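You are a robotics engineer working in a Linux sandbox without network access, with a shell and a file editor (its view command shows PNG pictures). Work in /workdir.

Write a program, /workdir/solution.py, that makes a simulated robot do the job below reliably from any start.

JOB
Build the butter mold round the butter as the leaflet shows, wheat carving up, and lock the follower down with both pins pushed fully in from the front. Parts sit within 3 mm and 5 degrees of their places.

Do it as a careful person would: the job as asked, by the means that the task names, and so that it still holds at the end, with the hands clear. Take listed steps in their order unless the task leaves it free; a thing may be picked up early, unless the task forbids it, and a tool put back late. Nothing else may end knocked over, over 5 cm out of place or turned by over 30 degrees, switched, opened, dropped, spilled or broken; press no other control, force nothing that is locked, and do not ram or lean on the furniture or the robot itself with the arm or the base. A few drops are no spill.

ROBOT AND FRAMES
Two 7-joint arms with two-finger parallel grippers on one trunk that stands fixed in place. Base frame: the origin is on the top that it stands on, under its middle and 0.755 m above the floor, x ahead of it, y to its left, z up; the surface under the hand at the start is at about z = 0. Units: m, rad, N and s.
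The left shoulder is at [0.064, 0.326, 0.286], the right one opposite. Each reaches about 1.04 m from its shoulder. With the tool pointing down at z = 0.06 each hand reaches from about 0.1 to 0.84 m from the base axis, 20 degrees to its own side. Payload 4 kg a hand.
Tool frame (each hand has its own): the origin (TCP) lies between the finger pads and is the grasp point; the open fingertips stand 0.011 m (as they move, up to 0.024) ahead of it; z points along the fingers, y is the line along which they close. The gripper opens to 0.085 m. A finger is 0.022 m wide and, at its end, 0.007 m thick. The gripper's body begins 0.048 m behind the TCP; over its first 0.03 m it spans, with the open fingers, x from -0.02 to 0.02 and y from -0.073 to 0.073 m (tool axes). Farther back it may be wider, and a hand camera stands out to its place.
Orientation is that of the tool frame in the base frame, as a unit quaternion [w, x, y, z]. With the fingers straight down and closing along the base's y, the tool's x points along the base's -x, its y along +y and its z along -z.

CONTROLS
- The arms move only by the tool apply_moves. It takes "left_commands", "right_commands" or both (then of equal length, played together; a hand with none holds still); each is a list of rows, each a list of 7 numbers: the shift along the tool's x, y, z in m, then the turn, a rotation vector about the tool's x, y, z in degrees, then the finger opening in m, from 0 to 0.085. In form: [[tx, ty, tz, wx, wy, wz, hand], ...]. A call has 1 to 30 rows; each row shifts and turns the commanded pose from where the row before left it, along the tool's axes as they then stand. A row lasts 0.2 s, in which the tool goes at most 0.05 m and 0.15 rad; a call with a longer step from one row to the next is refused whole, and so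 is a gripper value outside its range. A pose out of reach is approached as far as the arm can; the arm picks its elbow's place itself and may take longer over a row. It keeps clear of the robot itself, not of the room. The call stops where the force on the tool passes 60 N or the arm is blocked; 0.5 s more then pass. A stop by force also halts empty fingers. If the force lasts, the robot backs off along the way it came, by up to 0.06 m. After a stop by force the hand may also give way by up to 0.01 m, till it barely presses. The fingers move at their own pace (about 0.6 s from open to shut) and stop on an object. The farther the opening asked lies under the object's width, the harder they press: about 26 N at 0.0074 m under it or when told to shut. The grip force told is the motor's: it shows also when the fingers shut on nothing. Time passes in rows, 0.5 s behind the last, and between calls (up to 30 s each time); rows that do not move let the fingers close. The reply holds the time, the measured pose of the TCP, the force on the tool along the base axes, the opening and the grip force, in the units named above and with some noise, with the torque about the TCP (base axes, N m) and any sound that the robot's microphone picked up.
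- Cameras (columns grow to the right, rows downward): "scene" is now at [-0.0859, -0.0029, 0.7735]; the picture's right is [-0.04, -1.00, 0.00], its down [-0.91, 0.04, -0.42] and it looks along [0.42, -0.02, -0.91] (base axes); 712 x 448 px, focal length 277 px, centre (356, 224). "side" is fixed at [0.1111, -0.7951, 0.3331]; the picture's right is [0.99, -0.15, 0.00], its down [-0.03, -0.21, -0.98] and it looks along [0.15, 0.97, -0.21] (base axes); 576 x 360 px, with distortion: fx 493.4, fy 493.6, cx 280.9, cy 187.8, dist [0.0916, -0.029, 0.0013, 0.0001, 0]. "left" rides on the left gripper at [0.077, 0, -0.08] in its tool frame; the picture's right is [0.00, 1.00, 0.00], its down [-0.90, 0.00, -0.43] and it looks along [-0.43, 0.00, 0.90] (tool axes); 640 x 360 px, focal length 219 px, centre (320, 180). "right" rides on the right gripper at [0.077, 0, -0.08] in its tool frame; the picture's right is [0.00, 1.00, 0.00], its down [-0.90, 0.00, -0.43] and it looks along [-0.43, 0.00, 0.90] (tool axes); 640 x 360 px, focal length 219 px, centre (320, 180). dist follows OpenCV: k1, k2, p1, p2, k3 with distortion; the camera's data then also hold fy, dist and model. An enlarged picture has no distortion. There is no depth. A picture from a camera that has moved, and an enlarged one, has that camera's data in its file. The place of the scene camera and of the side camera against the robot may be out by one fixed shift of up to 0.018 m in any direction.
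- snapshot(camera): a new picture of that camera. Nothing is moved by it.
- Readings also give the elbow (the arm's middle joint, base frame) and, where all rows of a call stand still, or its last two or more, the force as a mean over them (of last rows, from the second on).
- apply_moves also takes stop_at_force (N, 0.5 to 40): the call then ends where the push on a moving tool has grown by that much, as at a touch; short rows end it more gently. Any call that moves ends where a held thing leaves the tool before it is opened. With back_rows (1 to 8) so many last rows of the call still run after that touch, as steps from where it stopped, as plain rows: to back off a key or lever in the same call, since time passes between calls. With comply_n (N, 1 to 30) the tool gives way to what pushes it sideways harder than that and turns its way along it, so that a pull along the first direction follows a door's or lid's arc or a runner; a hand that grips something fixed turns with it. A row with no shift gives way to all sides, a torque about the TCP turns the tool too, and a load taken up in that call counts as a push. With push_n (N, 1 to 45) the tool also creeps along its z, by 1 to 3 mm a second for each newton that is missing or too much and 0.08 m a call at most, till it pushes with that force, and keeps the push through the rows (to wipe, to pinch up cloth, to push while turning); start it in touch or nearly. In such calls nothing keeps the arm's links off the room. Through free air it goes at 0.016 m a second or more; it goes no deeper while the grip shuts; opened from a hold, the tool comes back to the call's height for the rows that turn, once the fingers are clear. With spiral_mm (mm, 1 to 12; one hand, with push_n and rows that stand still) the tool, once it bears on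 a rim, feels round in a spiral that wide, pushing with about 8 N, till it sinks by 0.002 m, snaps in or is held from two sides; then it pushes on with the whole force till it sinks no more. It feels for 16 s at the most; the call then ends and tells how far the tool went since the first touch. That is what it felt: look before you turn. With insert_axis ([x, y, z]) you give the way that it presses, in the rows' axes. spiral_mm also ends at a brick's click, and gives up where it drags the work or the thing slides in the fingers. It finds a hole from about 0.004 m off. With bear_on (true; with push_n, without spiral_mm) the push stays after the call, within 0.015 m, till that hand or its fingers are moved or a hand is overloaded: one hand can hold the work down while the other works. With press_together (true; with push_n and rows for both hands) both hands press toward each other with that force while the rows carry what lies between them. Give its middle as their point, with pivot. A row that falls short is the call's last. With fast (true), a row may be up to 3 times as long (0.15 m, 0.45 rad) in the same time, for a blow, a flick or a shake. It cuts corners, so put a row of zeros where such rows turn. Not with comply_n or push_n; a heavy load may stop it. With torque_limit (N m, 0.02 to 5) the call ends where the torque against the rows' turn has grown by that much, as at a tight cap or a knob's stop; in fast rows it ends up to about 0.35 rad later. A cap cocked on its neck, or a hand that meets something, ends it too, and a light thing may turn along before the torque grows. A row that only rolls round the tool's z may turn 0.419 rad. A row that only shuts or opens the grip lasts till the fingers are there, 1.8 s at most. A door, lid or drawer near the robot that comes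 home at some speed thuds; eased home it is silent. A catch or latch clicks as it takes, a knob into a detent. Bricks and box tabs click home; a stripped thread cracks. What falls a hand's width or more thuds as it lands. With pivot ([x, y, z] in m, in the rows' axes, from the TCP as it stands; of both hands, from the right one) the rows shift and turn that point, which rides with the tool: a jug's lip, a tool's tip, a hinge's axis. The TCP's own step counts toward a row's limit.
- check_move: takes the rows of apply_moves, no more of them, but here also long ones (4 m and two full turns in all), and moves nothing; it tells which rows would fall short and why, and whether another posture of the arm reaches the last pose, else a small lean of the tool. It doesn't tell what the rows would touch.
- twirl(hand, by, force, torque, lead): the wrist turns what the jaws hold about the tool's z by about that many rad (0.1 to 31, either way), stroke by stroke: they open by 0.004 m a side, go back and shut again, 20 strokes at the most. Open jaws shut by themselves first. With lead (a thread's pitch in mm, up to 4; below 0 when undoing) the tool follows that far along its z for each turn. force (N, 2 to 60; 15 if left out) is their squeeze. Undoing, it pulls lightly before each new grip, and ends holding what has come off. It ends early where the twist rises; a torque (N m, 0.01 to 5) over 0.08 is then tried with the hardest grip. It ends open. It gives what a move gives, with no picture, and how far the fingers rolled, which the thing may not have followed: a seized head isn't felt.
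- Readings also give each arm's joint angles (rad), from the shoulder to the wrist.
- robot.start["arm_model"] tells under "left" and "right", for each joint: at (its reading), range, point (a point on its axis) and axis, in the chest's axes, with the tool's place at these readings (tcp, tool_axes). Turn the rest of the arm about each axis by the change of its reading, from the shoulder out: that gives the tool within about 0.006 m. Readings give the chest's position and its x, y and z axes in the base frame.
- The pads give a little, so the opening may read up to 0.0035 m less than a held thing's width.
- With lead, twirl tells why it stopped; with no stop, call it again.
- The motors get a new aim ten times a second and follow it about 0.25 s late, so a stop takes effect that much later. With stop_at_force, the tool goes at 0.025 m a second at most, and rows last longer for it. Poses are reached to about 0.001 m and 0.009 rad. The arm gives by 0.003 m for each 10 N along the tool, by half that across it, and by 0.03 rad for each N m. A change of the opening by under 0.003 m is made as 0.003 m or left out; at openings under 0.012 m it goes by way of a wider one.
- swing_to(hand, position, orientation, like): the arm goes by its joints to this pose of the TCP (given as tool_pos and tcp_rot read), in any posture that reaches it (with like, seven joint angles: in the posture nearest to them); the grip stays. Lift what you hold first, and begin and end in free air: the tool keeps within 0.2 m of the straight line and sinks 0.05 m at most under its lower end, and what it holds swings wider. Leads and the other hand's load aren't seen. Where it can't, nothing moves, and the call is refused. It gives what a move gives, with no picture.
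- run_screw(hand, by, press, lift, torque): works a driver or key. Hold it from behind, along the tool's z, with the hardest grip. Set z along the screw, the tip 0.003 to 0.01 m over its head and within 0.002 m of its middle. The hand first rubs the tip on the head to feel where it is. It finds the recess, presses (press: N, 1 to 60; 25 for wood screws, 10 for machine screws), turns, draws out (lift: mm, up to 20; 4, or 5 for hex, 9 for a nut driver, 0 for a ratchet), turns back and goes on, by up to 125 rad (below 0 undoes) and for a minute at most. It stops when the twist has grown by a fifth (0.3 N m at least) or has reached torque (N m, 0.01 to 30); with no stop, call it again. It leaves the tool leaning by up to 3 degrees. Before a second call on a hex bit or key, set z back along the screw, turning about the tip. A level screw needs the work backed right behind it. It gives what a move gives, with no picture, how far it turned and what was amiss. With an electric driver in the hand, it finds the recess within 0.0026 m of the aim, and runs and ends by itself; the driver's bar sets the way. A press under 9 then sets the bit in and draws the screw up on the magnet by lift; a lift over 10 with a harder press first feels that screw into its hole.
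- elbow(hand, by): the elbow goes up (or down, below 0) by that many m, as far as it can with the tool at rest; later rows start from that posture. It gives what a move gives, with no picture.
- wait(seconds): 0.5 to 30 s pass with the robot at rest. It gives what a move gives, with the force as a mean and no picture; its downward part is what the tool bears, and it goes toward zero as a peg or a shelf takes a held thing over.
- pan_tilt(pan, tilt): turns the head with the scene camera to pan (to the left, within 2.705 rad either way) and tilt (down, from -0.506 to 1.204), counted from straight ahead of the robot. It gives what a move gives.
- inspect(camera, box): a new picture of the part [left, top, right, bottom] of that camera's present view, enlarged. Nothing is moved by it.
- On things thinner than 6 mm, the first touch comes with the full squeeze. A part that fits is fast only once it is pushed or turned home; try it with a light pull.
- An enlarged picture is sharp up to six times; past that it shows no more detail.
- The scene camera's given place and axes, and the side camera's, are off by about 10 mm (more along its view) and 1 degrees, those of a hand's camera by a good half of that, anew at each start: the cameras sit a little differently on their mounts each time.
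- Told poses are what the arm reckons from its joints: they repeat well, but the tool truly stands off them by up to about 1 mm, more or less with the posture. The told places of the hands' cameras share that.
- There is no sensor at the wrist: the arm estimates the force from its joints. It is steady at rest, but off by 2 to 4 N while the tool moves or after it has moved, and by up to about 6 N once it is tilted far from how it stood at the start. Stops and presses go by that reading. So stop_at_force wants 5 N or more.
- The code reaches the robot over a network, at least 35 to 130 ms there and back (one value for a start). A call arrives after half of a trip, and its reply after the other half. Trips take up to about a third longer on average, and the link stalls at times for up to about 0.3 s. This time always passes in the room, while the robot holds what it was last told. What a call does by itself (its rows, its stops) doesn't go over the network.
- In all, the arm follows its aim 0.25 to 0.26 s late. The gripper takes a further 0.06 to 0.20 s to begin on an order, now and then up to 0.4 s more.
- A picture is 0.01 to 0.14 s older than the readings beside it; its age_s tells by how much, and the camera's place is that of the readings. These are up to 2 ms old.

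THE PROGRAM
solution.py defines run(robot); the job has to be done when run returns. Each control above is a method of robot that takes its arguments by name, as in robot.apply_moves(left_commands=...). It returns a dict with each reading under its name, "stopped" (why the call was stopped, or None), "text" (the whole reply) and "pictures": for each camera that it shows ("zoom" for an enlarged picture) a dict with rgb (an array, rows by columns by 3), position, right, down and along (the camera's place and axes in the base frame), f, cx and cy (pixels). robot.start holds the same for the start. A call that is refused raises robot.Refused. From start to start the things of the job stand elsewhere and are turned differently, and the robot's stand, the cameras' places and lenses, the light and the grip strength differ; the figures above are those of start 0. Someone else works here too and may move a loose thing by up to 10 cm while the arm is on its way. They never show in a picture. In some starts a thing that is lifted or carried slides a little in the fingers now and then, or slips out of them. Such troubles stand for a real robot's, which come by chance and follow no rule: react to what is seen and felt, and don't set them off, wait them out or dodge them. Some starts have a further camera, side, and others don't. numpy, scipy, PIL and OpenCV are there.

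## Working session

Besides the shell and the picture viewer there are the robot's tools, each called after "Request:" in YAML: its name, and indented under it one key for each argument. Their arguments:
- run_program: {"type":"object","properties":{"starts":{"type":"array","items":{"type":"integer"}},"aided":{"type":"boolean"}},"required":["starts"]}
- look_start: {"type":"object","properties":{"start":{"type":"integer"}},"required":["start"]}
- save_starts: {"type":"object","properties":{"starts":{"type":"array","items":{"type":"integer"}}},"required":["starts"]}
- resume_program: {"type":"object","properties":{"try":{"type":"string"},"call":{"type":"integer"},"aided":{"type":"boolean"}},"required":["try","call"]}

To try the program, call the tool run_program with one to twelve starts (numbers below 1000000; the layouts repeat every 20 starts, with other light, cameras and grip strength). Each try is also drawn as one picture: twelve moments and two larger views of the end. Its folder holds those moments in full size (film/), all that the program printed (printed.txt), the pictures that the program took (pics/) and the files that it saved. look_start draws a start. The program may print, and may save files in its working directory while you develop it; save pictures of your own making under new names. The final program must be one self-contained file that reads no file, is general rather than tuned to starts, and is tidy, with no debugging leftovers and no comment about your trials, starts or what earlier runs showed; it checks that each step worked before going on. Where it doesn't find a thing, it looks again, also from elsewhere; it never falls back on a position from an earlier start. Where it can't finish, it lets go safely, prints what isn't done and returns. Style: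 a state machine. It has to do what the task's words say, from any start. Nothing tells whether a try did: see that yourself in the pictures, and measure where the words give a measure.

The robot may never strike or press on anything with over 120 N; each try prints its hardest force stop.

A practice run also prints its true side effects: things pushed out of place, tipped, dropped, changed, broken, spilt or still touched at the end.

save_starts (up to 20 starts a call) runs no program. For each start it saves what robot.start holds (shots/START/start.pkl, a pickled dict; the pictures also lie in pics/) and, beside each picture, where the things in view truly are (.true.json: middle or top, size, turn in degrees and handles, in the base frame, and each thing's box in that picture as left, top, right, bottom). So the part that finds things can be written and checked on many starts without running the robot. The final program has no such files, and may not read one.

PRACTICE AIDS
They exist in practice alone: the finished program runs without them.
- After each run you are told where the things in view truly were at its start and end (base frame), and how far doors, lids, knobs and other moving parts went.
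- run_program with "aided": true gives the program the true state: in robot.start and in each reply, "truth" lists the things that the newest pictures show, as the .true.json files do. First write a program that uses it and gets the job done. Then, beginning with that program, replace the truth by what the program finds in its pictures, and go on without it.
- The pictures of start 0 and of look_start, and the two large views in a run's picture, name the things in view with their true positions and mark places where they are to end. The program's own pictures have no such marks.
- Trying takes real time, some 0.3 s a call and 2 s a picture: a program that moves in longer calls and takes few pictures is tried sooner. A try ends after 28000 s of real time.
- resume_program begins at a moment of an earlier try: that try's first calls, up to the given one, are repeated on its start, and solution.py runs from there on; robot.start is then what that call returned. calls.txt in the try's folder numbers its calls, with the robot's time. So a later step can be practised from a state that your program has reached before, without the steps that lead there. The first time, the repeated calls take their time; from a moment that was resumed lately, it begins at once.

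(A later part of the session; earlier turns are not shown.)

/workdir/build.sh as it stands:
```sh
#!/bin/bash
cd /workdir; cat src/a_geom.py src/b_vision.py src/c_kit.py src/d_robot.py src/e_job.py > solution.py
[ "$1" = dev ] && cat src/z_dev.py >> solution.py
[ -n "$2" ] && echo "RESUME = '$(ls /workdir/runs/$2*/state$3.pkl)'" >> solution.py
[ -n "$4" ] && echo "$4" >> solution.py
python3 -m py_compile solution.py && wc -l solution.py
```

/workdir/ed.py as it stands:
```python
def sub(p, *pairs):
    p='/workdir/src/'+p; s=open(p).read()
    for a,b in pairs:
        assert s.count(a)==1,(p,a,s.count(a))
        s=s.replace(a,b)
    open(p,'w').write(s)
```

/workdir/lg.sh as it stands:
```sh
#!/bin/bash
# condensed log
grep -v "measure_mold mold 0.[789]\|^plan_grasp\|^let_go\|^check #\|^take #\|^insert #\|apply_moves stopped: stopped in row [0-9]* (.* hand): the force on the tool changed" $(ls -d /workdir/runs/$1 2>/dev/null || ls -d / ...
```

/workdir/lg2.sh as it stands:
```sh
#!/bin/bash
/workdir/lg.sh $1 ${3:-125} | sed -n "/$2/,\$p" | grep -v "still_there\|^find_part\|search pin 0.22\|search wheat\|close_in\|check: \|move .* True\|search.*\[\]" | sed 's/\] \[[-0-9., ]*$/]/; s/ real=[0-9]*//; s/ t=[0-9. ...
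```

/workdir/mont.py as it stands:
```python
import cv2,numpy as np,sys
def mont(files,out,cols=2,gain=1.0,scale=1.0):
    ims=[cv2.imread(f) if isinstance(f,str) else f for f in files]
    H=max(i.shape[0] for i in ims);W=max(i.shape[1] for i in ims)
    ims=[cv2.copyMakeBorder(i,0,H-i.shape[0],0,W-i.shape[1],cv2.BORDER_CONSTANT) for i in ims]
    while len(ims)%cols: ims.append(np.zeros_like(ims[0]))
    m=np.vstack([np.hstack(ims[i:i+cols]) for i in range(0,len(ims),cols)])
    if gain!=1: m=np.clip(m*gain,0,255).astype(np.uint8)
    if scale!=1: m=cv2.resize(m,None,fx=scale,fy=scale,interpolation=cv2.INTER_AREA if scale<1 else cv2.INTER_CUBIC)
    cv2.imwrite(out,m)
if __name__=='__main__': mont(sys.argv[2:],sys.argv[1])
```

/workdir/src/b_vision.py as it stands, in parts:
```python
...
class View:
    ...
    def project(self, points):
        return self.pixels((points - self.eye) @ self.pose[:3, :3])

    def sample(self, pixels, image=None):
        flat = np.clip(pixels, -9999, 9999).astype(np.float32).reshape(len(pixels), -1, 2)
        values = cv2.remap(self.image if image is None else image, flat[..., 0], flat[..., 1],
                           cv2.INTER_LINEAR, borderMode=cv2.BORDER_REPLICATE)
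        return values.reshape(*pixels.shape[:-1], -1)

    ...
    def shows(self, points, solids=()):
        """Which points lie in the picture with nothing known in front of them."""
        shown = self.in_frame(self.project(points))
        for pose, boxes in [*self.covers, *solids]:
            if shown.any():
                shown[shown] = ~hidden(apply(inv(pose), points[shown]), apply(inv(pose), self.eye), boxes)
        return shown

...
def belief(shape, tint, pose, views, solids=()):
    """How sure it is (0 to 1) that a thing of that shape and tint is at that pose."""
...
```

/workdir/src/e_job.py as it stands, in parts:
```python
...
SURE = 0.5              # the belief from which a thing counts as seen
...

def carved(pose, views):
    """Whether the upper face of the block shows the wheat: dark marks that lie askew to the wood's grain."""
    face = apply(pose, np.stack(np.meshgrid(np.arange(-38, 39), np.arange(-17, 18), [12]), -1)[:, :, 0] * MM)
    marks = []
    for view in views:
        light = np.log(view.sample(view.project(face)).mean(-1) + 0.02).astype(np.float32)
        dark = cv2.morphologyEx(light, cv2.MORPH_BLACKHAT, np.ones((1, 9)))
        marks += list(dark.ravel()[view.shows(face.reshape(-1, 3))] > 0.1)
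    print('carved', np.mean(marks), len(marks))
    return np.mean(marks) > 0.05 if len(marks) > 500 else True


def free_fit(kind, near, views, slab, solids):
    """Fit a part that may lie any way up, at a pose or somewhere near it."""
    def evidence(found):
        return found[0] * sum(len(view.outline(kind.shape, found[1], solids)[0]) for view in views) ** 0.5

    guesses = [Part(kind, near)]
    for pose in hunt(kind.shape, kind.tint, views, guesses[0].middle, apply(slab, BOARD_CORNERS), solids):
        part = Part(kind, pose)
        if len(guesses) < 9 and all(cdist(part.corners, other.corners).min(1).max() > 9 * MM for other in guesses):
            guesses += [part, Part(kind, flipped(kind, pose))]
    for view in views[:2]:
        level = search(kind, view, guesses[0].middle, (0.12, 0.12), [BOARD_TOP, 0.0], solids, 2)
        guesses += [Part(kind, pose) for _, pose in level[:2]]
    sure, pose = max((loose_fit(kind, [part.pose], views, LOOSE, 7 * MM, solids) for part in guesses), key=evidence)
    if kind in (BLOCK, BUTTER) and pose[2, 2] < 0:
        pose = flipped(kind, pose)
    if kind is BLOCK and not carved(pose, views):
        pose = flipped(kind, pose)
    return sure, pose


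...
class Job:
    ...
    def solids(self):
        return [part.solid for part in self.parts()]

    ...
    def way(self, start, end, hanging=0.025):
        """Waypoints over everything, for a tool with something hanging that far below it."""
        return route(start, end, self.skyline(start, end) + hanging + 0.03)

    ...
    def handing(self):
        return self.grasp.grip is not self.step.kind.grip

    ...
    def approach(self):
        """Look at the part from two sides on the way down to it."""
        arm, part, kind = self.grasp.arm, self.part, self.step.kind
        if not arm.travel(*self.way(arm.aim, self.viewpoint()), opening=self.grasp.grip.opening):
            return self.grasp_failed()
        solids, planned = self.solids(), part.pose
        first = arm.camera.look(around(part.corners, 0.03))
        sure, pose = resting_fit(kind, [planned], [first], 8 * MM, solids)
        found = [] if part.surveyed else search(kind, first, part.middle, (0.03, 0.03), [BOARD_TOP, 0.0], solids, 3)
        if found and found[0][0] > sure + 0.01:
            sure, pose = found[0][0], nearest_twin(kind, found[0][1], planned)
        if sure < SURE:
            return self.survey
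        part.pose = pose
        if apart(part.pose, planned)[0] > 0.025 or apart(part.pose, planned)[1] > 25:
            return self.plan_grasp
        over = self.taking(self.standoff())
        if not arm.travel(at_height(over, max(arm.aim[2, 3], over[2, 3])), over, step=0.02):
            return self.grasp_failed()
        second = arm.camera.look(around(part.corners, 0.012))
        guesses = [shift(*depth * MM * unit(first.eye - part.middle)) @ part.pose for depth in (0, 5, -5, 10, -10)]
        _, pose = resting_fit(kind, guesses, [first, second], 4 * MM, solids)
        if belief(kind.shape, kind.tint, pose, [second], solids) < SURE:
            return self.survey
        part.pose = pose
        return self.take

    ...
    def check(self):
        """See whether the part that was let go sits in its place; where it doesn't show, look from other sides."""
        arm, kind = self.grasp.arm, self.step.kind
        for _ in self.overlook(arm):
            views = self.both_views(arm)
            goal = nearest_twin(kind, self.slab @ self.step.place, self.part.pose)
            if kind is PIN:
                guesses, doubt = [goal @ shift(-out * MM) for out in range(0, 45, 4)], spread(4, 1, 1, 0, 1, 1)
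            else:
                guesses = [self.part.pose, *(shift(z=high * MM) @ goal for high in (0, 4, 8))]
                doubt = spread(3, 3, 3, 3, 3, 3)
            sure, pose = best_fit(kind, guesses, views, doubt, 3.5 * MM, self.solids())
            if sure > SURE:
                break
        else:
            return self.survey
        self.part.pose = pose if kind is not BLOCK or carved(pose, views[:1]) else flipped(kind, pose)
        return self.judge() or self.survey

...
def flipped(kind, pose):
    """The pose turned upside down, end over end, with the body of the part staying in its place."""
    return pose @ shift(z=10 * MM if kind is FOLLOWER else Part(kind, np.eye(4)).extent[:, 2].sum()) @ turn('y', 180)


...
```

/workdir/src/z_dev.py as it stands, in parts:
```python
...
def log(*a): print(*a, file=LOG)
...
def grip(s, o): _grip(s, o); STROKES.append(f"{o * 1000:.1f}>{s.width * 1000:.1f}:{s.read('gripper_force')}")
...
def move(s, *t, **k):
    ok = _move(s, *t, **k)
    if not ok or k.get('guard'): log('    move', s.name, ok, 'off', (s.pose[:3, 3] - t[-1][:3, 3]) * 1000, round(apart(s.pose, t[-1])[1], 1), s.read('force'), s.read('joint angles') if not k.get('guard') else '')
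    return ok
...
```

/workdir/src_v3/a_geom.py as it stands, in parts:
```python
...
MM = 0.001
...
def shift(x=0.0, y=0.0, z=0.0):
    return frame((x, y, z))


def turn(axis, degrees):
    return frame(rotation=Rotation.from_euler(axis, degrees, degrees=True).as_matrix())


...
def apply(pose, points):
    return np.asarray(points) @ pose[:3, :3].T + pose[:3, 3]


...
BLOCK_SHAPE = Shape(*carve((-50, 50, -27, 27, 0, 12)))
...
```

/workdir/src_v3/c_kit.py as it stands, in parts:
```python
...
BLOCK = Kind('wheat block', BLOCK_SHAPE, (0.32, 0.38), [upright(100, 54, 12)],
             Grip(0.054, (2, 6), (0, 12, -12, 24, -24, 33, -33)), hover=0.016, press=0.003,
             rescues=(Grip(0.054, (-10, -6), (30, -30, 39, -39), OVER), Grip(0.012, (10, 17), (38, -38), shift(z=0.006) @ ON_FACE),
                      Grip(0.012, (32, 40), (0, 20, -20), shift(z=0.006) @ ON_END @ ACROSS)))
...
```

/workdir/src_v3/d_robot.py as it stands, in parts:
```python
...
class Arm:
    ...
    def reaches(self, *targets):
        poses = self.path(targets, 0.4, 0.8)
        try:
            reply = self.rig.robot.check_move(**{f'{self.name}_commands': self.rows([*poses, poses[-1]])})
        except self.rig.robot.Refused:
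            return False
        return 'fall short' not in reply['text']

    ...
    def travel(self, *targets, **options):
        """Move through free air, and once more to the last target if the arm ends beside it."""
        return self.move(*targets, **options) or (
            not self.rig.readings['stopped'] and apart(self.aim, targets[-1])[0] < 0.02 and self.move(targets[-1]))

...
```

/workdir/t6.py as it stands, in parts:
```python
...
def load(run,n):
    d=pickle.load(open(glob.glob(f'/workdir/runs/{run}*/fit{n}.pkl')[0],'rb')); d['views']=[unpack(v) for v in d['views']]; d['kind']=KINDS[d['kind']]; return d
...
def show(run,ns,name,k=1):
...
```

```bash
cd /workdir && ./lg.sh 036_start9 170
```

```text
find_part #34 t=105.3 real=0 the wheat block 
 search wheat block 0.22 [(0.75, 198, 260, 12), (0.56, 199, 266, 12), (0.52, 188, 260, 12)]
 search end wall 0.22 [(0.81, 354, 201, 12), (0.74, 355, 266, 12), (0.55, 296, 97, 18)]
 search butter 0.22 [(0.95, 389, 45, 12), (0.73, 399, 45, 12), (0.66, 381, 45, 12), (0.64, 389, 35, 12)]
 search side wall 0.22 [(0.79, 397, -235, 12), (0.77, 331, -235, 12)]
 search follower 0.22 [(0.87, 300, 136, 12)]
approach #36 t=105.3 real=22 ('right', 0, 0, 0, 1) 
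 move right False off [-2.2 0.3 1.5] 0.3 [0.1, -0.8, 0.8] [0.956, 0.963, -0.724, 1.084, 0.597, 1.292, -0.276]
 [1] approach wheat block 0.83 [195.4 259.2 6.6] [76.7 1. 7.5] err [-1.8 0.2 -5.5] ( 76.0 tilt 0)
 search wheat block 0.03 [(0.68, 198, 260, 12), (0.63, 202, 277, 12), (0.63, 201, 276, 0), (0.5, 192, 265, 0)]
 [2] approach wheat block 0.73 [0.63, 0.76] [198.6 259.4 12.2] [76.6 0. 0.] err [0.6 0.4 0.2] ( 76.0 tilt 0)
 move right True off [0.2 0.2 -0.3] 0.2 [0.8, -0.5, 0.5] 
 [3] take wheat block 0.87 [198.7 259.2 12.1] [76.5 0.2 0.] err [0.7 0.2 0.1] ( 76.0 tilt 0)
 check: right: row 7, 8, 9 (row 7: joint 6 at its end (1 is at the shoulder); short by 0.057 m and 0.524 rad; no clear
 #49 apply_moves stopped: stopped in row 5 (right hand): the force on the tool passed its limit at 67 N (the readings are
 #49 text ['stops so far: 1, the hardest at 67 N']
 move right False off [8.7 -0.5 42.3] 9.2 [0.3, -1.8, 6.2] [1.576, 1.346, 0.18, 1.663, 1.597, 1.553, -3.065]
 #50 text ['stops so far: 1, the hardest at 67 N']
SABOTAGE 180
 #51 text ['stops so far: 1, the hardest at 67 N']
dropped #51 t=147.5 real=47 (0.0847, 0.0)
 #52 text ['stops so far: 1, the hardest at 67 N']
survey #52 t=148.5 real=48 
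 #53 text ['stops so far: 1, the hardest at 67 N']
 #54 text ['stops so far: 1, the hardest at 67 N']
 #56 text ['stops so far: 1, the hardest at 67 N']
 #57 text ['stops so far: 1, the hardest at 67 N']
 #60 text ['stops so far: 1, the hardest at 67 N']
 #63 text ['stops so far: 1, the hardest at 67 N']
 #66 text ['stops so far: 1, the hardest at 67 N']
 search wheat block 0.12 [(0.55, 443, 205, 0), (0.53, 444, 196, 0), (0.51, 437, 202, 12)]
 search wheat block 0.12 [(0.62, 442, 200, 12), (0.54, 442, 207, 0), (0.51, 443, 191, 12)]
 free_fit took 6
 [4] survey wheat block 0.79 [0.87, 0.91, 0.96, 0.79] [443. 203. 20.9] [-84.8 1.9 165.1] err [1.4 -0.9 1.1] ( 95.0 tilt 165)
find_part #67 t=174.5 real=70 the wheat block 
 #68 text ['stops so far: 1, the hardest at 67 N']
 search pin 0.22 [(0.75, 236, -191, 29), (0.68, 223, -190, 31), (0.66, 254, -265, 30), (0.65, 241, -266, 29)]
find_part #69 t=182.9 real=82 the wheat block 
 search wheat block 0.22 [(0.71, 432, 203, 12)]
approach #71 t=182.9 real=90 ('left', 33, 0, 0, 0) 
 #72 text ['stops so far: 1, the hardest at 67 N']
 [5] approach wheat block 0.69 [438.1 203.1 11.2] [95.8 -2.6 -9.1] err [-2.8 -1.3 3.1] ( 95.0 tilt 165)
 search wheat block 0.03 [(0.56, 440, 203, 12)]
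 #74 text ['stops so far: 1, the hardest at 67 N']
 [6] approach wheat block 0.87 [0.9, 0.91] [439.6 203. 9.] [95.3 -1.5 15.1] err [1.2 -1. 0.8] ( 95.0 tilt 165)
 #76 text ['stops so far: 1, the hardest at 67 N']
 #77 text ['stops so far: 1, the hardest at 67 N']
survey #77 t=209.9 real=102 
 #79 text ['stops so far: 1, the hardest at 67 N']
 #80 text ['stops so far: 1, the hardest at 67 N']
 #83 text ['stops so far: 1, the hardest at 67 N']
 #86 text ['stops so far: 1, the hardest at 67 N']
 #89 text ['stops so far: 1, the hardest at 67 N']
 search wheat block 0.12 [(0.57, 443, 202, 0), (0.56, 436, 202, 12)]
 search wheat block 0.12 [(0.63, 443, 202, 12), (0.5, 441, 206, 0)]
 free_fit took 6
 [7] survey wheat block 0.75 [0.88, 0.84, 0.96, 0.69] [442.7 203.8 21.] [-84.5 1.2 164.9] err [1.1 -0.3 1.2] ( 95.0 tilt 165)
find_part #90 t=228.7 real=122 the wheat block 
 #91 text ['stops so far: 1, the hardest at 67 N']
scene [1.4 -14.2 16.1 -0. -0.2 -0.1] [-3.2 7.9]
left [1.1 -9.1 -0.2 -0.4 -0. 0.1] [-4.1 10.]
right [3.1 0.9 6.2 -0. -0.6 0.2] [-2.5 11.7]
```

```bash
cd /workdir && python3 -c "
from t6 import *
show('036',[4,6],'a')"
```

```text
(no output)
```

View /workdir/v/a.png

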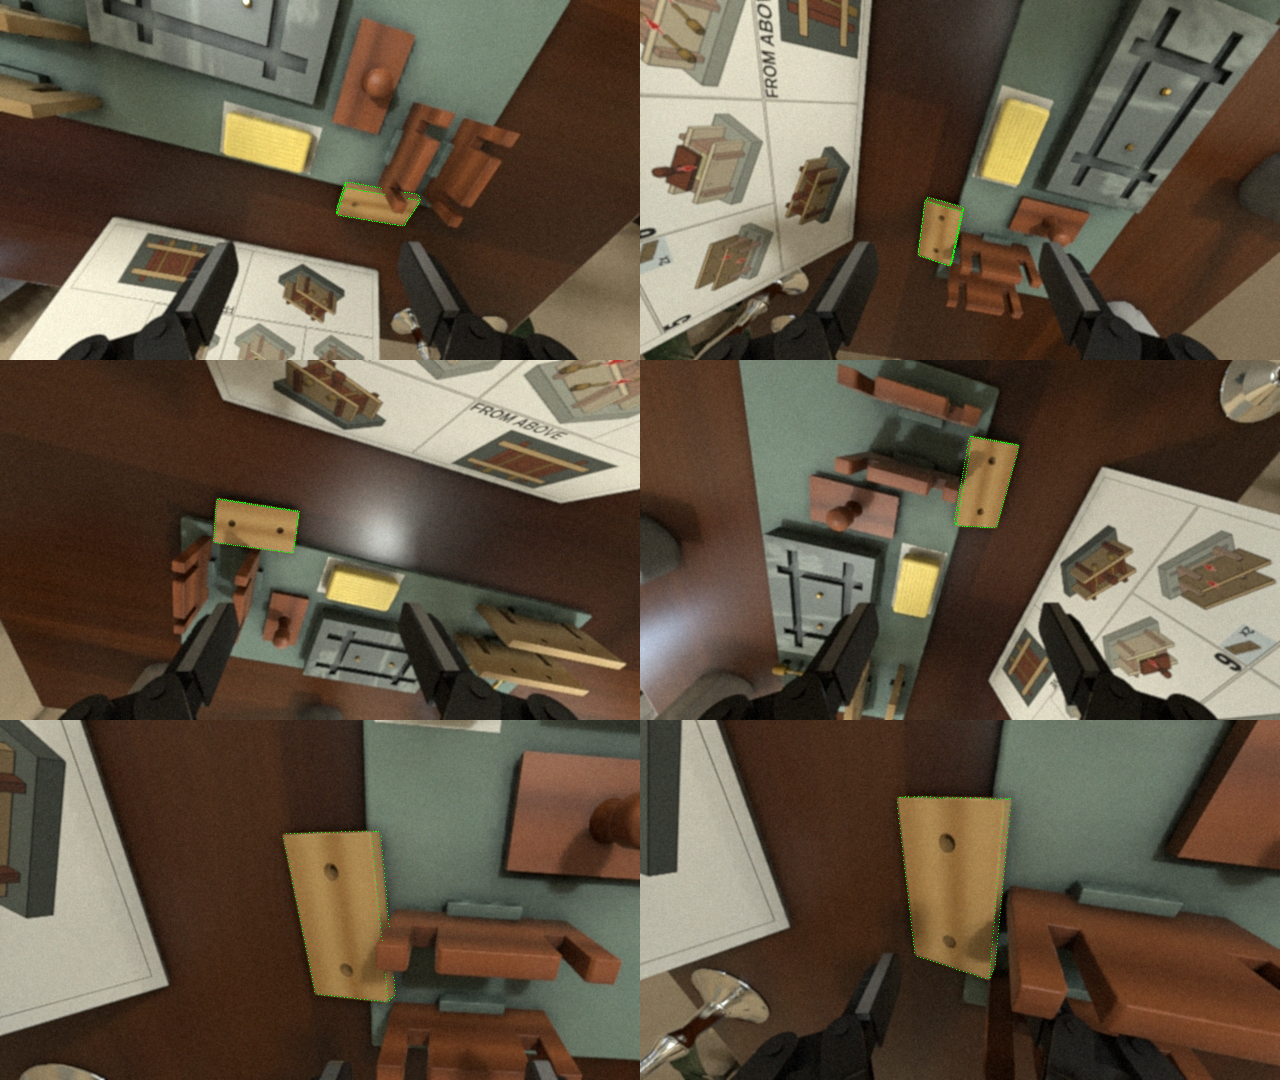

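```bash
cd /workdir && cat > e1_tmp.py <<'EOF'
from ed import sub
sub('e_job.py',
('''def carved(pose, views):
    """Whether the upper face of the block shows the wheat: dark marks that lie askew to the wood's grain."""
''','''def blank(kind, pose, views, solids):
    """Whether the part is the block, and its upper face lacks the wheat: dark marks that lie askew to the grain."""
    if kind is not BLOCK:
        return False
'''),
('''        marks += list(dark.ravel()[view.shows(face.reshape(-1, 3))] > 0.1)
    print('carved', np.mean(marks), len(marks))
    return np.mean(marks) > 0.05 if len(marks) > 500 else True
''','''        marks += list(dark.ravel()[view.shows(face.reshape(-1, 3), [*solids, (pose, BLOCK_SHAPE.boxes)])] > 0.1)
    return len(marks) > 500 and np.mean(marks) < 0.1
'''),
('''    if kind is BLOCK and not carved(pose, views):
        pose = flipped(kind, pose)
    return sure, pose
''','''    return sure, flipped(kind, pose) if blank(kind, pose, views, solids) else pose
'''),
('''        self.part.pose = pose if kind is not BLOCK or carved(pose, views[:1]) else flipped(kind, pose)
''','''        self.part.pose = flipped(kind, pose) if blank(kind, pose, views[:1], self.solids()) else pose
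'''),
('''        if belief(kind.shape, kind.tint, pose, [second], solids) < SURE:
''','''        if belief(kind.shape, kind.tint, pose, [second], solids) < SURE or blank(kind, pose, [first, second], solids):
'''))
EOF
python3 e1_tmp.py && rm e1_tmp.py && cat > t26.py <<'EOF'
from t6 import *
import re
def val(pose,views,solids):
    face = apply(pose, np.stack(np.meshgrid(np.arange(-38, 39), np.arange(-17, 18), [12]), -1)[:, :, 0] * MM); marks=[]
    for view in views:
        light = np.log(view.sample(view.project(face)).mean(-1) + 0.02).astype(np.float32)
        dark = cv2.morphologyEx(light, cv2.MORPH_BLACKHAT, np.ones((1, 9)))
        marks += list(dark.ravel()[view.shows(face.reshape(-1, 3), [*solids, (pose, BLOCK_SHAPE.boxes)])] > 0.1)
    return round(float(np.mean(marks)),2) if marks else None,len(marks)
for run in sorted(glob.glob('runs/02[45]_*')+glob.glob('runs/03[16]_*')):
    out=[]
    for l in open(run+'/log.txt'):
        m=re.match(r'\s+\[(\d+)\] (approach|check|survey) wheat block ([01]\.\d\d)',l)
        if m and float(m[3])>0.6:
            d=load(run[5:],int(m[1])); p=d['pose']
            if m[2]=='approach' and len(d['views'])<2: continue
            out.append((m[2][0],*val(p if p[2,2]>0 else flipped(BLOCK,p),d['views'][:1] if m[2]=='check' else d['views'],d['solids'])))
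    print(run,out)
EOF
python3 t26.py
cat > h4.py <<'EOF'
def HOOK(job, spy):
    inner = job.carry; todo = [1]
    def carry():
        if todo and not job.handing():
            todo.pop(); arm = job.grasp.arm
            arm.move(shift(z=0.015) @ arm.aim, step=0.008)
            for tip, yaw in itertools.product((FLIP, -FLIP), (0, 180, 90, 270, 45, 135, 225, 315)):
                goal = shift(*AT) @ turn('z', yaw) @ turn(AXIS, tip) @ job.grasp.hold
                if arm.reaches(*job.way(arm.aim, goal, 0.1)):
                    arm.travel(*job.way(arm.aim, goal, 0.1))
                    arm.grip(0.085); arm.emptied = True; log('SABOTAGE', tip, yaw)
                    arm.move(shift(z=0.1) @ arm.aim)
                    return job.dropped
        return inner()
    job.carry = carry
EOF
./build.sh dev 031_start9 34 "UNTIL = 1
Job.TRIES = 5; FLIP = 100; AXIS = 'y'; AT = (0.47, -0.10, 0.10)
$(cat h4.py)"
```

```text
runs/024_start24 [('c', 0.29, 2695)]
runs/024_start30 [('c', 0.26, 2695)]
runs/024_start32 [('c', 0.31, 2695)]
runs/025_start31 [('a', 0.31, 5390), ('c', 0.25, 2695)]
runs/025_start33 [('a', 0.26, 5390), ('c', 0.23, 2695)]
runs/025_start35 [('a', 0.32, 5390), ('c', 0.32, 2695)]
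runs/025_start36 [('a', 0.31, 5390), ('c', 0.3, 2695)]
runs/025_start37 [('a', 0.32, 5390), ('c', 0.29, 2695)]
runs/025_start40 [('a', 0.31, 5390), ('c', 0.29, 2695)]
runs/031_start14 [('a', 0.29, 5390), ('a', 0.26, 5390), ('c', 0.17, 2695)]
runs/031_start18 [('a', 0.27, 5390), ('a', 0.27, 5390), ('c', 0.24, 2695)]
runs/031_start5 [('a', 0.29, 5390), ('a', 0.29, 5390), ('c', 0.28, 2695)]
runs/031_start6 [('a', 0.3, 5333), ('c', 0.27, 2695)]
runs/031_start8 [('a', 0.31, 5390), ('a', 0.32, 5390), ('c', 0.27, 2695)]
runs/031_start9 [('a', 0.33, 5390), ('a', 0.33, 5390), ('c', 0.31, 2695)]
runs/036_start9 [('a', 0.33, 5390), ('s', 0.04, 10446), ('a', 0.04, 5390), ('s', 0.05, 10620)]
1795 solution.py
```

Request:
resume_program:
  try: "031_start9"
  call: 34
  aided: true

```text
start 9: the program ran to its end; ended at 244 s after 80 calls; force stops 0; side effects: none; picture: runs/037_start9/film.png
truly, at the start (base frame, m): carved wheat block middle [0.198, 0.259, 0.018], turned 76.0 degrees; short end wall middle [0.355, 0.265, 0.046], turned 0.0 degrees; long side wall middle [0.33, -0.235, 0.046], turned -90.0 degrees; locking pin middle [0.236, -0.19, 0.03], turned -90.0 degrees; short end wall middle [0.355, 0.2, 0.046], turned 0.0 degrees; long side wall middle [0.395, -0.235, 0.046], turned -90.0 degrees; locking pin middle [0.236, -0.265, 0.03], turned -90.0 degrees; worked butter middle [0.388, 0.045, 0.023], turned -90.0 degrees; follower middle [0.3, 0.135, 0.039], turned 0.0 degrees; dinner candle middle [0.683, 0.387, 0.238], turned 100.0 degrees; dinner candle middle [0.671, 0.539, 0.238], turned 97.0 degrees; candlestick middle [0.684, 0.385, 0.07], turned -84.0 degrees; leaflet middle [0.665, 0.05, 0.133], turned -90.0 degrees; soapstone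 slab middle [0.265, -0.02, 0.028], turned -90.0 degrees; butter making board middle [0.3, -0.02, 0.017], turned -90.0 degrees; candlestick middle [0.671, 0.537, 0.07], turned -87.0 degrees
truly, at the end (base frame, m): carved wheat block middle [0.265, -0.02, 0.044], turned -90.0 degrees; short end wall middle [0.355, 0.265, 0.046], turned 0.0 degrees; long side wall middle [0.33, -0.235, 0.046], turned -90.0 degrees; locking pin middle [0.236, -0.19, 0.03], turned -90.0 degrees; short end wall middle [0.355, 0.2, 0.046], turned 0.0 degrees; long side wall middle [0.395, -0.235, 0.046], turned -90.0 degrees; locking pin middle [0.236, -0.265, 0.03], turned -90.0 degrees; worked butter middle [0.388, 0.045, 0.023], turned -90.0 degrees; follower middle [0.3, 0.135, 0.039], turned 0.0 degrees; soapstone slab middle [0.265, -0.02, 0.028], turned -90.0 degrees; butter making board middle [0.3, -0.02, 0.017], turned -90.0 degrees; leaflet middle [0.665, 0.05, 0.133], turned -90.0 degrees
the wheat block slipped out of the fingers; looking for it
{'find_part': 2, 'approach': 2, 'carry': 2, 'dropped': 1, 'put_back': 0, 'push_pin': 0, 'hand_over': 1, 'survey': 1} 154
```

```bash
cd /workdir && ./lg2.sh 037_start9 SABOTAGE 150 | grep -v "stops so far"
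```

```text
SABOTAGE 100 270
dropped #52 (0.0851, 0.1)
survey #53 
 move right False off [192.4 209.8 -50.] 118.1 [-0.1, -1.0, 1.1] [-1.159, 1.061, -1.566, 1.763, 0.26, 0.939, 0.22]
 swing right [-1.159, 1.061, -1.566, 1.763, 0.26, 0.939, 0.22] -> [-0.635, 0.227, 0.288, 1.677, -0.358, 1.733, -0.539]
 free_fit took 6
 [4] survey wheat block 0.85 [0.77, 0.98, 0.86, 0.94] [471.7 -147.9 12.5] [-86.7 0.1 -179.9] err [-0.3 1.1 0.5] ( -87.0 tilt 180)
approach #74 ('right', 30, 0) 
 [5] approach wheat block 0.78 [471.7 -147.8 12.1] [-86.6 0. 180.] err [-0.3 1.2 0.1] ( -87.0 tilt 180)
 [6] approach wheat block 0.84 [0.8, 1.0] [471.8 -147.8 12.2] [-86.6 0. 180.] err [-0.2 1.2 0.2] ( -87.0 tilt 180)
 [7] take wheat block 1.00 [471.9 -147.8 11.9] [-86.6 0.2 179.9] err [-0.2 1.2 -0.1] ( -87.0 tilt 180)
carry #81 (0.054, 40.6)
hand_over #83 (0.054, 40.6)
 move left False off [-1.5 -0.3 -1.3] 0.3 [-3.0, -2.9, 2.7] [-0.18, 1.073, -0.513, 2.393, -1.784, 1.168, 0.326]
carry #97 (0.054, 40.5)
 [11] measure_hold wheat block 0.95 [0.96, 0.93] [266.5 -19. 82.8] [89.5 0.7 0.] err [1.5 0.1 -0.2] ( -90.0 tilt 1)
 [12] measure_hold wheat block 0.95 [0.96, 0.93] [266.5 -19. 82.8] [89.5 0.7 0.] err [1.5 0.1 -0.2] ( -90.0 tilt 1)
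 [14] measure_hold wheat block 0.94 [0.96, 0.91] [266.6 -21.1 54.5] [90.1 -0.1 -0.2] err [1.5 -0.1 -0.5] ( -90.0 tilt 0)
 move left False off [-0.1 0.2 3.2] 0.2 [-0.6, -0.5, 1.6] 
 [16] check wheat block 0.89 [0.84, 0.95] [265.9 -20.5 37.9] [89.9 -0.2 0.2] err [1. -0.5 -0.1] ( -90.0 tilt 0)
scene [1.4 -14.2 16.1 -0. -0.2 -0.1] [-3.2 7.9]
left [1.1 -9.1 -0.2 -0.4 -0. 0.1] [-4.1 10.]
right [3.1 0.9 6.2 -0. -0.6 0.2] [-2.5 11.7]
the wheat block [0.3 0.3 -0.4 0.2 -0.2 -0.]
```

```bash
cd /workdir && for s in 9 5 6 8 14; do echo == $s; ls runs/031_start$s/state* | xargs -n1 basename | tr '\n' ' '; echo; grep -A3 SABOTAGE runs/031_start$s/log.txt | grep -v "move\|text" | tail -4 | cut -c1-140; done
```

```text
== 9
state142.pkl state216.pkl state293.pkl state321.pkl state34.pkl state353.pkl state408.pkl state448.pkl state73.pkl 
--
SABOTAGE the right pin [ 250.6 -112.1  140.1] [ 0.  -0.7 -0. ]
dropped #462 t=945.2 real=1189    (0.0272, 0.0)
check #463 t=946.2 real=1190    
== 5
state119.pkl state148.pkl state216.pkl state244.pkl state34.pkl state399.pkl state429.pkl state500.pkl state73.pkl 
--
SABOTAGE the left pin [178.8  11.5 164.7] [ 0.5 -0.4 -0. ]
dropped #449 t=1212.7 real=1804    (0.0285, 0.1)
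check #450 t=1213.7 real=1805    
== 6
state100.pkl state128.pkl state182.pkl state210.pkl state252.pkl state295.pkl state34.pkl state381.pkl state59.pkl 
--
SABOTAGE the left pin [ 236.9 -142.6   47.6] [ 0.1 -0.2  0.1]
dropped #309 t=591.5 real=686    (0.0279, 0.1)
find_part #310 t=592.9 real=687 the left pin   
== 8
state103.pkl state295.pkl state324.pkl state34.pkl 
--
SABOTAGE the butter [264.4  32.2 137. ] [89.6 -0.  -0.3]
dropped #367 t=699.9 real=903    (0.0491, 0.0)
check #368 t=700.8 real=904    
== 14
state134.pkl state163.pkl state254.pkl state34.pkl state73.pkl 
--
SABOTAGE the back wall [302.8 -52.  135.4] [-89.8  -0.1  -0.1]
dropped #268 t=521.9 real=626    (0.0244, 0.0)
check #269 t=522.9 real=626    
```

```bash
cd /workdir && grep -n "^take\|^approach" runs/031_start9/log.txt | tail -8 | cut -c1-170; python3 -c "
import pickle,numpy as np
s=pickle.load(open('runs/031_start9/state448.pkl','rb'))
for k,p in s['loose']: print(k,p.round(3)[:3].tolist())"; sed -n 470,478p runs/031_start9/calls.txt | cut -c1-120
```

```text
382:approach #529 t=1078.6 real=1325  ('left', -50, 0, 180, 0)  
387:take #534 t=1088.3 real=1333   ('[ 261.3 -165.5   17.7] [5.8 2.8 0. ]', 'err [ 1.3 -0.5 -0.3] (true yaw 94.0 tilt 93)') 
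389:approach #535 t=1088.3 real=1334  ('left', -50, 0, 180, 0)  
393:take #539 t=1095.3 real=1341   ('[ 261.5 -165.4   17.7] [ 5.8  3.2 -0. ]', 'err [ 1.5 -0.4 -0.3] (true yaw 94.0 tilt 93)') 
399:approach #545 t=1104.8 real=1349  ('left', -50, -20, 180, 0)  
404:take #550 t=1116.0 real=1359   ('[ 261.2 -165.6   17.5] [ 5.5  4.3 -0. ]', 'err [ 1.2 -0.6 -0.5] (true yaw 94.0 tilt 93)') 
409:approach #556 t=1126.3 real=1367  ('right', -50, 0, 180, 0)  
413:take #560 t=1134.3 real=1374   ('[ 260.2 -164.2   18.6] [5.6 2.2 0. ]', 'err [0.2 0.8 0.6] (true yaw 94.0 tilt 93)') 
pin [[0.999, 0.008, 0.043, 0.241], [-0.008, 1.0, -0.0, -0.266], [-0.043, -0.0, 0.999, 0.029]]
470 957.7 s snapshot
471 958.3 s inspect
472 960.1 s check_move
473 963.5 s apply_moves
474 963.5 s snapshot
475 964.1 s inspect
476 969.8 s apply_moves
477 971.3 s apply_moves
478 971.4 s inspect
```

```bash
cd /workdir && ./build.sh dev 031_start9 448 "Job.TRIES = 4
LOST = [(250,-112,60),(PIN,(241,-266))]
def HOOK(job, spy): job.stands.append((shift(0.236,-0.19,0.030), PIN.stand))"
```

```text
1781 solution.py
```

Request:
resume_program:
  try: "031_start9"
  call: 475
  aided: true

```text
start 9: the program ran to its end; ended at 1339 s after 183 calls; force stops 0; side effects: none; picture: runs/038_start9/film.png
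truly, at the start (base frame, m): carved wheat block middle [0.198, 0.259, 0.018], turned 76.0 degrees; short end wall middle [0.355, 0.265, 0.046], turned 0.0 degrees; long side wall middle [0.33, -0.235, 0.046], turned -90.0 degrees; locking pin middle [0.236, -0.19, 0.03], turned -90.0 degrees; short end wall middle [0.355, 0.2, 0.046], turned 0.0 degrees; long side wall middle [0.395, -0.235, 0.046], turned -90.0 degrees; locking pin middle [0.236, -0.265, 0.03], turned -90.0 degrees; worked butter middle [0.388, 0.045, 0.023], turned -90.0 degrees; follower middle [0.3, 0.135, 0.039], turned 0.0 degrees; dinner candle middle [0.683, 0.387, 0.238], turned 100.0 degrees; dinner candle middle [0.671, 0.539, 0.238], turned 97.0 degrees; candlestick middle [0.684, 0.385, 0.07], turned -84.0 degrees; leaflet middle [0.665, 0.05, 0.133], turned -90.0 degrees; soapstone slab middle [0.265, -0.02, 0.028], turned -90.0 degrees; butter making board middle [0.3, -0.02, 0.017], turned -90.0 degrees; candlestick middle [0.671, 0.537, 0.07], turned -87.0 degrees
truly, at the end (base frame, m): carved wheat block middle [0.265, -0.02, 0.044], turned 91.0 degrees; short end wall middle [0.239, 0.048, 0.052], turned -164.0 degrees; long side wall middle [0.334, -0.235, 0.046], turned -90.0 degrees; locking pin middle [0.122, -0.207, 0.006], turned -53.0 degrees; short end wall middle [0.161, -0.071, 0.028], turned -8.0 degrees; long side wall middle [0.395, -0.235, 0.046], turned -90.0 degrees; locking pin middle [0.076, -0.22, 0.006], turned 128.0 degrees; worked butter middle [0.39, 0.045, 0.023], turned -90.0 degrees; follower middle [0.262, -0.023, 0.085], turned 72.0 degrees; dinner candle middle [0.671, 0.539, 0.238], turned 97.0 degrees; dinner candle middle [0.683, 0.387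, 0.238], turned 100.0 degrees; salt shaker middle [0.572, -0.681, 0.06], turned -116.0 degrees
truly, parts that move: serving turntable turns from 0 (shut) to 360 (open) degrees: -0 at the start, -0 to -0 on the way, -0 at the end
Stopped: the right pin could not be found or put in. Not done: the right pin
{'find_part': 4, 'approach': 4, 'carry': 3, 'dropped': 0, 'put_back': 0, 'push_pin': 0, 'hand_over': 0, 'survey': 4} 363
```

```bash
cd /workdir && ./lg2.sh 038_start9 survey 150 | grep -v "stops so far"
```

```text
survey #449 
 search pin 0.12 [(0.9, 240, -269, 27), (0.81, 243, -198, 16), (0.76, 237, -192, 28)]
 search pin 0.12 [(0.86, 238, -266, 27), (0.85, 238, -266, 25), (0.84, 238, -190, 28), (0.83, 238, -189, 25)]
 free_fit took 10
 [1] survey pin 0.74 [0.8, 0.79, 0.66, 0.69] [237.4 -265.6 31.2] [0.6 -1.1 0.] err [1.4 -0.6 1.2] ( -90.0 tilt 90)
approach #468 ('left', -50, 0, 180, 0) 
 [2] approach pin 0.79 [237.2 -265.9 30.] [0.2 -1.3 0.] err [1.2 -0.9 -0.] ( -90.0 tilt 90)
 [3] approach pin 0.79 [0.78, 0.79] [237.4 -265.4 30.5] [-0. -1.3 -0.] err [1.4 -0.4 0.5] ( -90.0 tilt 90)
 [4] take pin 0.73 [237.3 -265.6 30.5] [-0.1 -1.3 0.] err [1.3 -0.6 0.5] ( -90.0 tilt 90)
carry #475 (0.016, 40.4)
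 [5] measure_mold mold 0.42 [266.5 -20. 38.9] [-0.1 0.2 -0.2] err [1.5 -0. 0.9] ( -90.0 tilt 0)
 [6] measure_hold pin 0.79 [167. -50.8 134.4] [-0.1 -3.2 -0.3] err [1. -0.8 1.4] ( -90.0 tilt 91)
 [7] measure_hold pin 0.79 [167. -50.8 134.6] [-0.1 -3.5 -0.3] err [1. -0.8 1.6] ( -90.0 tilt 91)
 [8] measure_mold mold 0.49 [266.6 -20.2 38.5] [-0.2 0.2 -0.2] err [1.6 -0.3 0.5] ( -90.0 tilt 0)
 [9] measure_hold pin 0.75 [167.1 -51.7 88.4] [-0.1 -0.8 -0.2] err [0.1 -0.7 2.4] ( -90.0 tilt 95)
 [10] measure_hold pin 0.75 [167.1 -51.7 88.4] [-0.1 -0.8 -0.2] err [0.1 -0.7 2.4] ( -90.0 tilt 95)
 [11] measure_mold mold 0.55 [266.4 -20.2 38.8] [-0.3 0.2 -0.2] err [1.4 -0.3 0.8] ( -90.0 tilt 0)
 search mold 0.12 [(0.55, 267, -20, 38)]
 [12] measure_mold mold 0.55 [266.4 -20.2 38.8] [-0.3 0.2 -0.2] err [1.4 -0.3 0.8] ( -90.0 tilt 0)
 [13] check pin 0.03 [248.5 -50.7 88.1] [0.4 -0.1 -0.2] err [12.5 139.3 58.1] ( -91.0 tilt 90)
 [14] measure_mold mold 0.47 [266.5 -20.6 39.] [-0.4 0.3 -0.2] err [1.4 -0.7 1.] ( -90.0 tilt 0)
 [15] check pin 0.01 [250.3 -51.5 88.4] [-0.4 0.2 -0.2] err [14.3 138.5 58.4] ( -91.0 tilt 90)
 [16] measure_mold mold 0.45 [266.6 -19.9 39.3] [-0.1 0.2 -0.2] err [1.6 0. 1.3] ( -90.0 tilt 0)
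 [17] check pin 0.00 [241.8 -50.7 88.1] [-0.4 0.3 -0.2] err [5.8 139.3 58.1] ( -91.0 tilt 90)
survey #500 
 search pin 0.12 [(0.66, 251, -194, 27), (0.64, 255, -201, 18), (0.53, 246, -208, 3)]
 search pin 0.12 [(0.85, 238, -191, 27), (0.8, 257, -192, 12), (0.78, 237, -191, 17), (0.66, 250, -192, -1)]
 free_fit took 11
 [18] survey pin 0.74 [0.74, 0.8, 0.67, 0.77] [237.4 -190.8 31.4] [-0.6 -0.4 0.] err [1.4 -0.8 1.4] ( -91.0 tilt 90)
approach #519 ('left', -50, 0, 180, 0) 
 [19] approach pin 0.82 [237.1 -190.6 29.5] [-0.6 -2. 0.] err [1.1 -0.6 -0.5] ( -91.0 tilt 90)
 [20] approach pin 0.82 [0.82, 0.83] [237.2 -190.7 29.] [-1.1 -0.4 0.] err [1.2 -0.7 -1.] ( -91.0 tilt 90)
 [21] take pin 0.83 [237.7 -190.6 29.2] [-1. -0.4 -0.] err [1.7 -0.6 -0.8] ( -91.0 tilt 90)
carry #526 (0.0156, 41.2)
 [22] measure_mold mold 0.45 [266.6 -20. 38.7] [0.1 0.2 -0.2] err [1.6 -0.1 0.7] ( -90.0 tilt 0)
 [23] measure_hold pin 0.80 [166.4 -50.1 134.8] [-0.3 -4. -0.5] err [1.4 -0.1 1.8] ( -90.0 tilt 91)
 [24] measure_mold mold 0.48 [266.9 -20.1 38.6] [-0.3 0.2 -0.2] err [1.8 -0.1 0.6] ( -90.0 tilt 0)
 [25] measure_hold pin 0.74 [166.2 -50.4 89.7] [-0.3 -1.2 -0.1] err [0.2 -0.4 2.7] ( -88.0 tilt 95)
 [26] measure_hold pin 0.74 [166.2 -50.4 89.7] [-0.3 -1.2 -0.1] err [0.2 -0.4 2.7] ( -88.0 tilt 95)
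 [27] measure_mold mold 0.52 [266.7 -20.2 38.6] [-0.3 0.3 -0.2] err [1.7 -0.3 0.6] ( -90.0 tilt 0)
 search mold 0.12 [(0.53, 267, -20, 38)]
 [28] measure_mold mold 0.54 [266.9 -20.1 38.4] [-0.3 0.1 -0.] err [1.8 -0.1 0.4] ( -90.0 tilt 0)
 [29] check pin 0.02 [232.8 -50.9 87.4] [-0.5 0.1 -0.] err [126.8 131.1 81.4] ( 118.0 tilt 93)
 [30] measure_mold mold 0.48 [267.1 -20.6 38.3] [-0.1 0.1 -0.] err [2.1 -0.6 0.3] ( -90.0 tilt 0)
 [31] check pin 0.01 [255.8 -51.5 87.7] [-0.5 -0.1 -0.] err [149.8 130.5 81.7] ( 118.0 tilt 93)
 [32] measure_mold mold 0.48 [266.8 -20.3 38.6] [-0.1 0.1 -0.] err [1.7 -0.3 0.6] ( -90.0 tilt 0)
 [33] check pin 0.00 [239.9 -51.1 87.5] [-0.5 0.1 -0.] err [133.9 130.9 81.5] ( 118.0 tilt 93)
survey #551 
 search pin 0.12 [(0.58, 124, -168, 19), (0.56, 116, -187, 30)]
 free_fit took 10
 [34] survey pin 0.31 [0.56, 0.08, 0.15, 0.57] [124. -170.4 15.5] [23.1 2.5 0.] err [18. 11.6 9.5] ( 118.0 tilt 93)
 swing left [1.374, -0.927, 1.293, 1.698, 0.316, 1.689, -1.649] -> [-0.597, 0.225, 0.342, 1.679, -0.363, 1.735, -0.524]
approach #573 ('left', -50, 20, 180, 0) 
 move left False off [-1.1 -0.7 2.1] 0.4 [-0.6, -2.1, 0.1] [1.082, 0.738, -0.365, 1.478, -0.134, 0.763, -2.007]
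 [35] approach pin 0.09 [110.1 -196.7 25.7] [42.9 2.9 0.] err [-3.9 6.3 19.7] ( -47.0 tilt 93)
 search pin 0.03 [(0.84, 113, -204, 2), (0.8, 118, -202, 10), (0.56, 113, -182, 15), (0.53, 111, -212, 17)]
 move left False off [-2.9 0.5 -0.1] 0.2 [-2.0, -0.7, 1.4] [-0.599, 0.225, 0.351, 1.684, -0.363, 1.74, -0.508]
approach #580 ('left', -50, 20, 180, 0) 
 move left False off [3.4 -0.5 -0.4] 0.4 [-0.7, -1.2, 0.0] [1.082, 0.798, -0.38, 1.45, -0.086, 0.744, -2.023]
 [36] approach pin 0.83 [110.9 -204.7 0.2] [42.5 1.9 -0.] err [-3.1 -1.7 -5.8] ( -47.0 tilt 93)
 search pin 0.03 [(0.83, 112, -204, 2), (0.7, 103, -183, 1), (0.52, 121, -184, 31), (0.51, 123, -204, 24)]
 [37] approach pin 0.85 [0.8, 0.92] [116.7 -203.1 7.8] [42.6 1.1 -0.] err [2.7 -0.1 1.8] ( -47.0 tilt 93)
 [38] take pin 0.85 [116.8 -202.6 8.] [42.9 1.2 0.] err [2.8 0.4 2.] ( -47.0 tilt 93)
carry #588 (0.016, 40.5)
 [39] measure_mold mold 0.48 [266.9 -20.2 38.6] [-0.2 0.1 -0.] err [1.9 -0.2 0.6] ( -90.0 tilt 0)
 [40] measure_hold pin 0.81 [166.6 -50.8 132.6] [-0.1 -0.3 -0.2] err [2.6 -0.8 2.6] ( -90.0 tilt 93)
 [41] measure_mold mold 0.52 [267.4 -20.5 38.6] [-0.5 0.1 -0.] err [2.4 -0.5 0.6] ( -90.0 tilt 0)
 [42] measure_hold pin 0.78 [166.9 -51. 87.3] [-0.3 0.7 -0.1] err [2.9 -1. 2.3] ( -90.0 tilt 93)
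 [43] measure_hold pin 0.79 [167.4 -51.1 88.5] [-0.3 -0.7 -0.1] err [3.4 -1.1 3.5] ( -90.0 tilt 93)
 [44] measure_mold mold 0.52 [266.8 -20.3 38.8] [-0.2 0.1 -0.] err [1.8 -0.3 0.8] ( -90.0 tilt 0)
 search mold 0.12 [(0.52, 267, -20, 38)]
 [45] measure_mold mold 0.52 [266.8 -20.3 38.5] [-0.2 0. -0.] err [1.8 -0.3 0.5] ( -90.0 tilt 0)
 [46] check pin 0.03 [230.6 -51.1 87.7] [-0.4 0.1 -0.] err [108.6 155.9 81.7] ( -53.0 tilt 93)
 [47] measure_mold mold 0.45 [266.5 -20.3 38.5] [-0.2 0.1 -0.] err [1.5 -0.3 0.5] ( -90.0 tilt 0)
 [48] check pin 0.00 [257.4 -51.5 87.8] [-0.2 0. -0.] err [135.4 155.5 81.8] ( -53.0 tilt 93)
 [49] measure_mold mold 0.46 [266.6 -20.5 38.6] [-0. 0. -0.] err [1.6 -0.5 0.6] ( -90.0 tilt 0)
 [50] check pin 0.01 [238.5 -51.4 87.6] [-0.3 0.1 -0.] err [116.5 155.6 81.6] ( -53.0 tilt 93)
survey #613 
 search pin 0.12 [(0.68, 120, -195, 28)]
 free_fit took 10
 [51] survey pin 0.37 [0.0, 0.61, 0.3, 0.4] [376. 50.6 11.3] [86.4 12.4 0.] err [254. 257.6 5.3] ( -53.0 tilt 93)
scene [1.4 -14.2 16.1 -0. -0.2 -0.1] [-3.2 7.9]
left [1.1 -9.1 -0.2 -0.4 -0. 0.1] [-4.1 10.]
right [3.1 0.9 6.2 -0. -0.6 0.2] [-2.5 11.7]
the wheat block [-0.1 -0.3 0.2 -0.3 -0. -0.]
the right end wall [0.8 -0.2 -0.3 -0.2 -0.3 0.]
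the left end wall [0.3 0.3 -0.1 0.2 -0.2 -0.1]
the butter [-0.8 0. 1.4 0.2 1.5 0.5]
the back wall [0.3 0.6 0.3 0.5 -0.1 -0.]
the front wall [0.4 -0. 0.2 -0.1 0.1 -0.2]
the follower [-0.4 -0.6 0. -0.4 -0.2 -0.7]
the left pin [0.8 0.2 -0.4 0. -0.2 -0.3]
```

```bash
cd /workdir && grep -h "measure_mold" runs/025_*/log.txt runs/024_start32/log.txt runs/031_*/log.txt | awk '{print $3, $4}' | sort | uniq -c | awk '$3<0.72' | tr '\n' ';'; echo; for r in runs/025_* runs/031_*; do echo $r $(grep -h "measure_mold" $r/log.txt | awk '{print $4}' | sort | head -3); done; ls runs/025_start33/state*; grep "^find_part" runs/025_start33/log.txt | cut -c1-70
```

```text
      1 mold 0.00;      1 mold 0.64;      6 mold 0.67;      4 mold 0.68;      2 mold 0.69;      1 mold 0.71;
runs/025_start31 0.84 0.85 0.85
runs/025_start33 0.69 0.79 0.79
runs/025_start35 0.77 0.81 0.85
runs/025_start36 0.78 0.80 0.81
runs/025_start37 0.81 0.82 0.83
runs/025_start40 0.00 0.75 0.76
runs/031_start14 0.67 0.67 0.68
runs/031_start18 0.79 0.81 0.84
runs/031_start5 0.64 0.67 0.67
runs/031_start6 0.84 0.84 0.84
runs/031_start8 0.67 0.68 0.73
runs/031_start9 0.67 0.68 0.76
runs/025_start33/state116.pkl
runs/025_start33/state164.pkl
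runs/025_start33/state192.pkl
runs/025_start33/state220.pkl
runs/025_start33/state248.pkl
runs/025_start33/state287.pkl
runs/025_start33/state326.pkl
runs/025_start33/state33.pkl
runs/025_start33/state59.pkl
runs/025_start33/state87.pkl
find_part #33 t=103.4 real=126 the wheat block   
find_part #59 t=162.8 real=209 the right end wall   
find_part #87 t=210.0 real=261 the left end wall   
find_part #116 t=258.2 real=310 the butter   
find_part #164 t=329.6 real=370 the back wall   
find_part #192 t=378.0 real=422 the front wall   
find_part #220 t=428.7 real=475 the follower   
find_part #248 t=481.8 real=533 the left pin   
find_part #287 t=568.6 real=646 the right pin   
```

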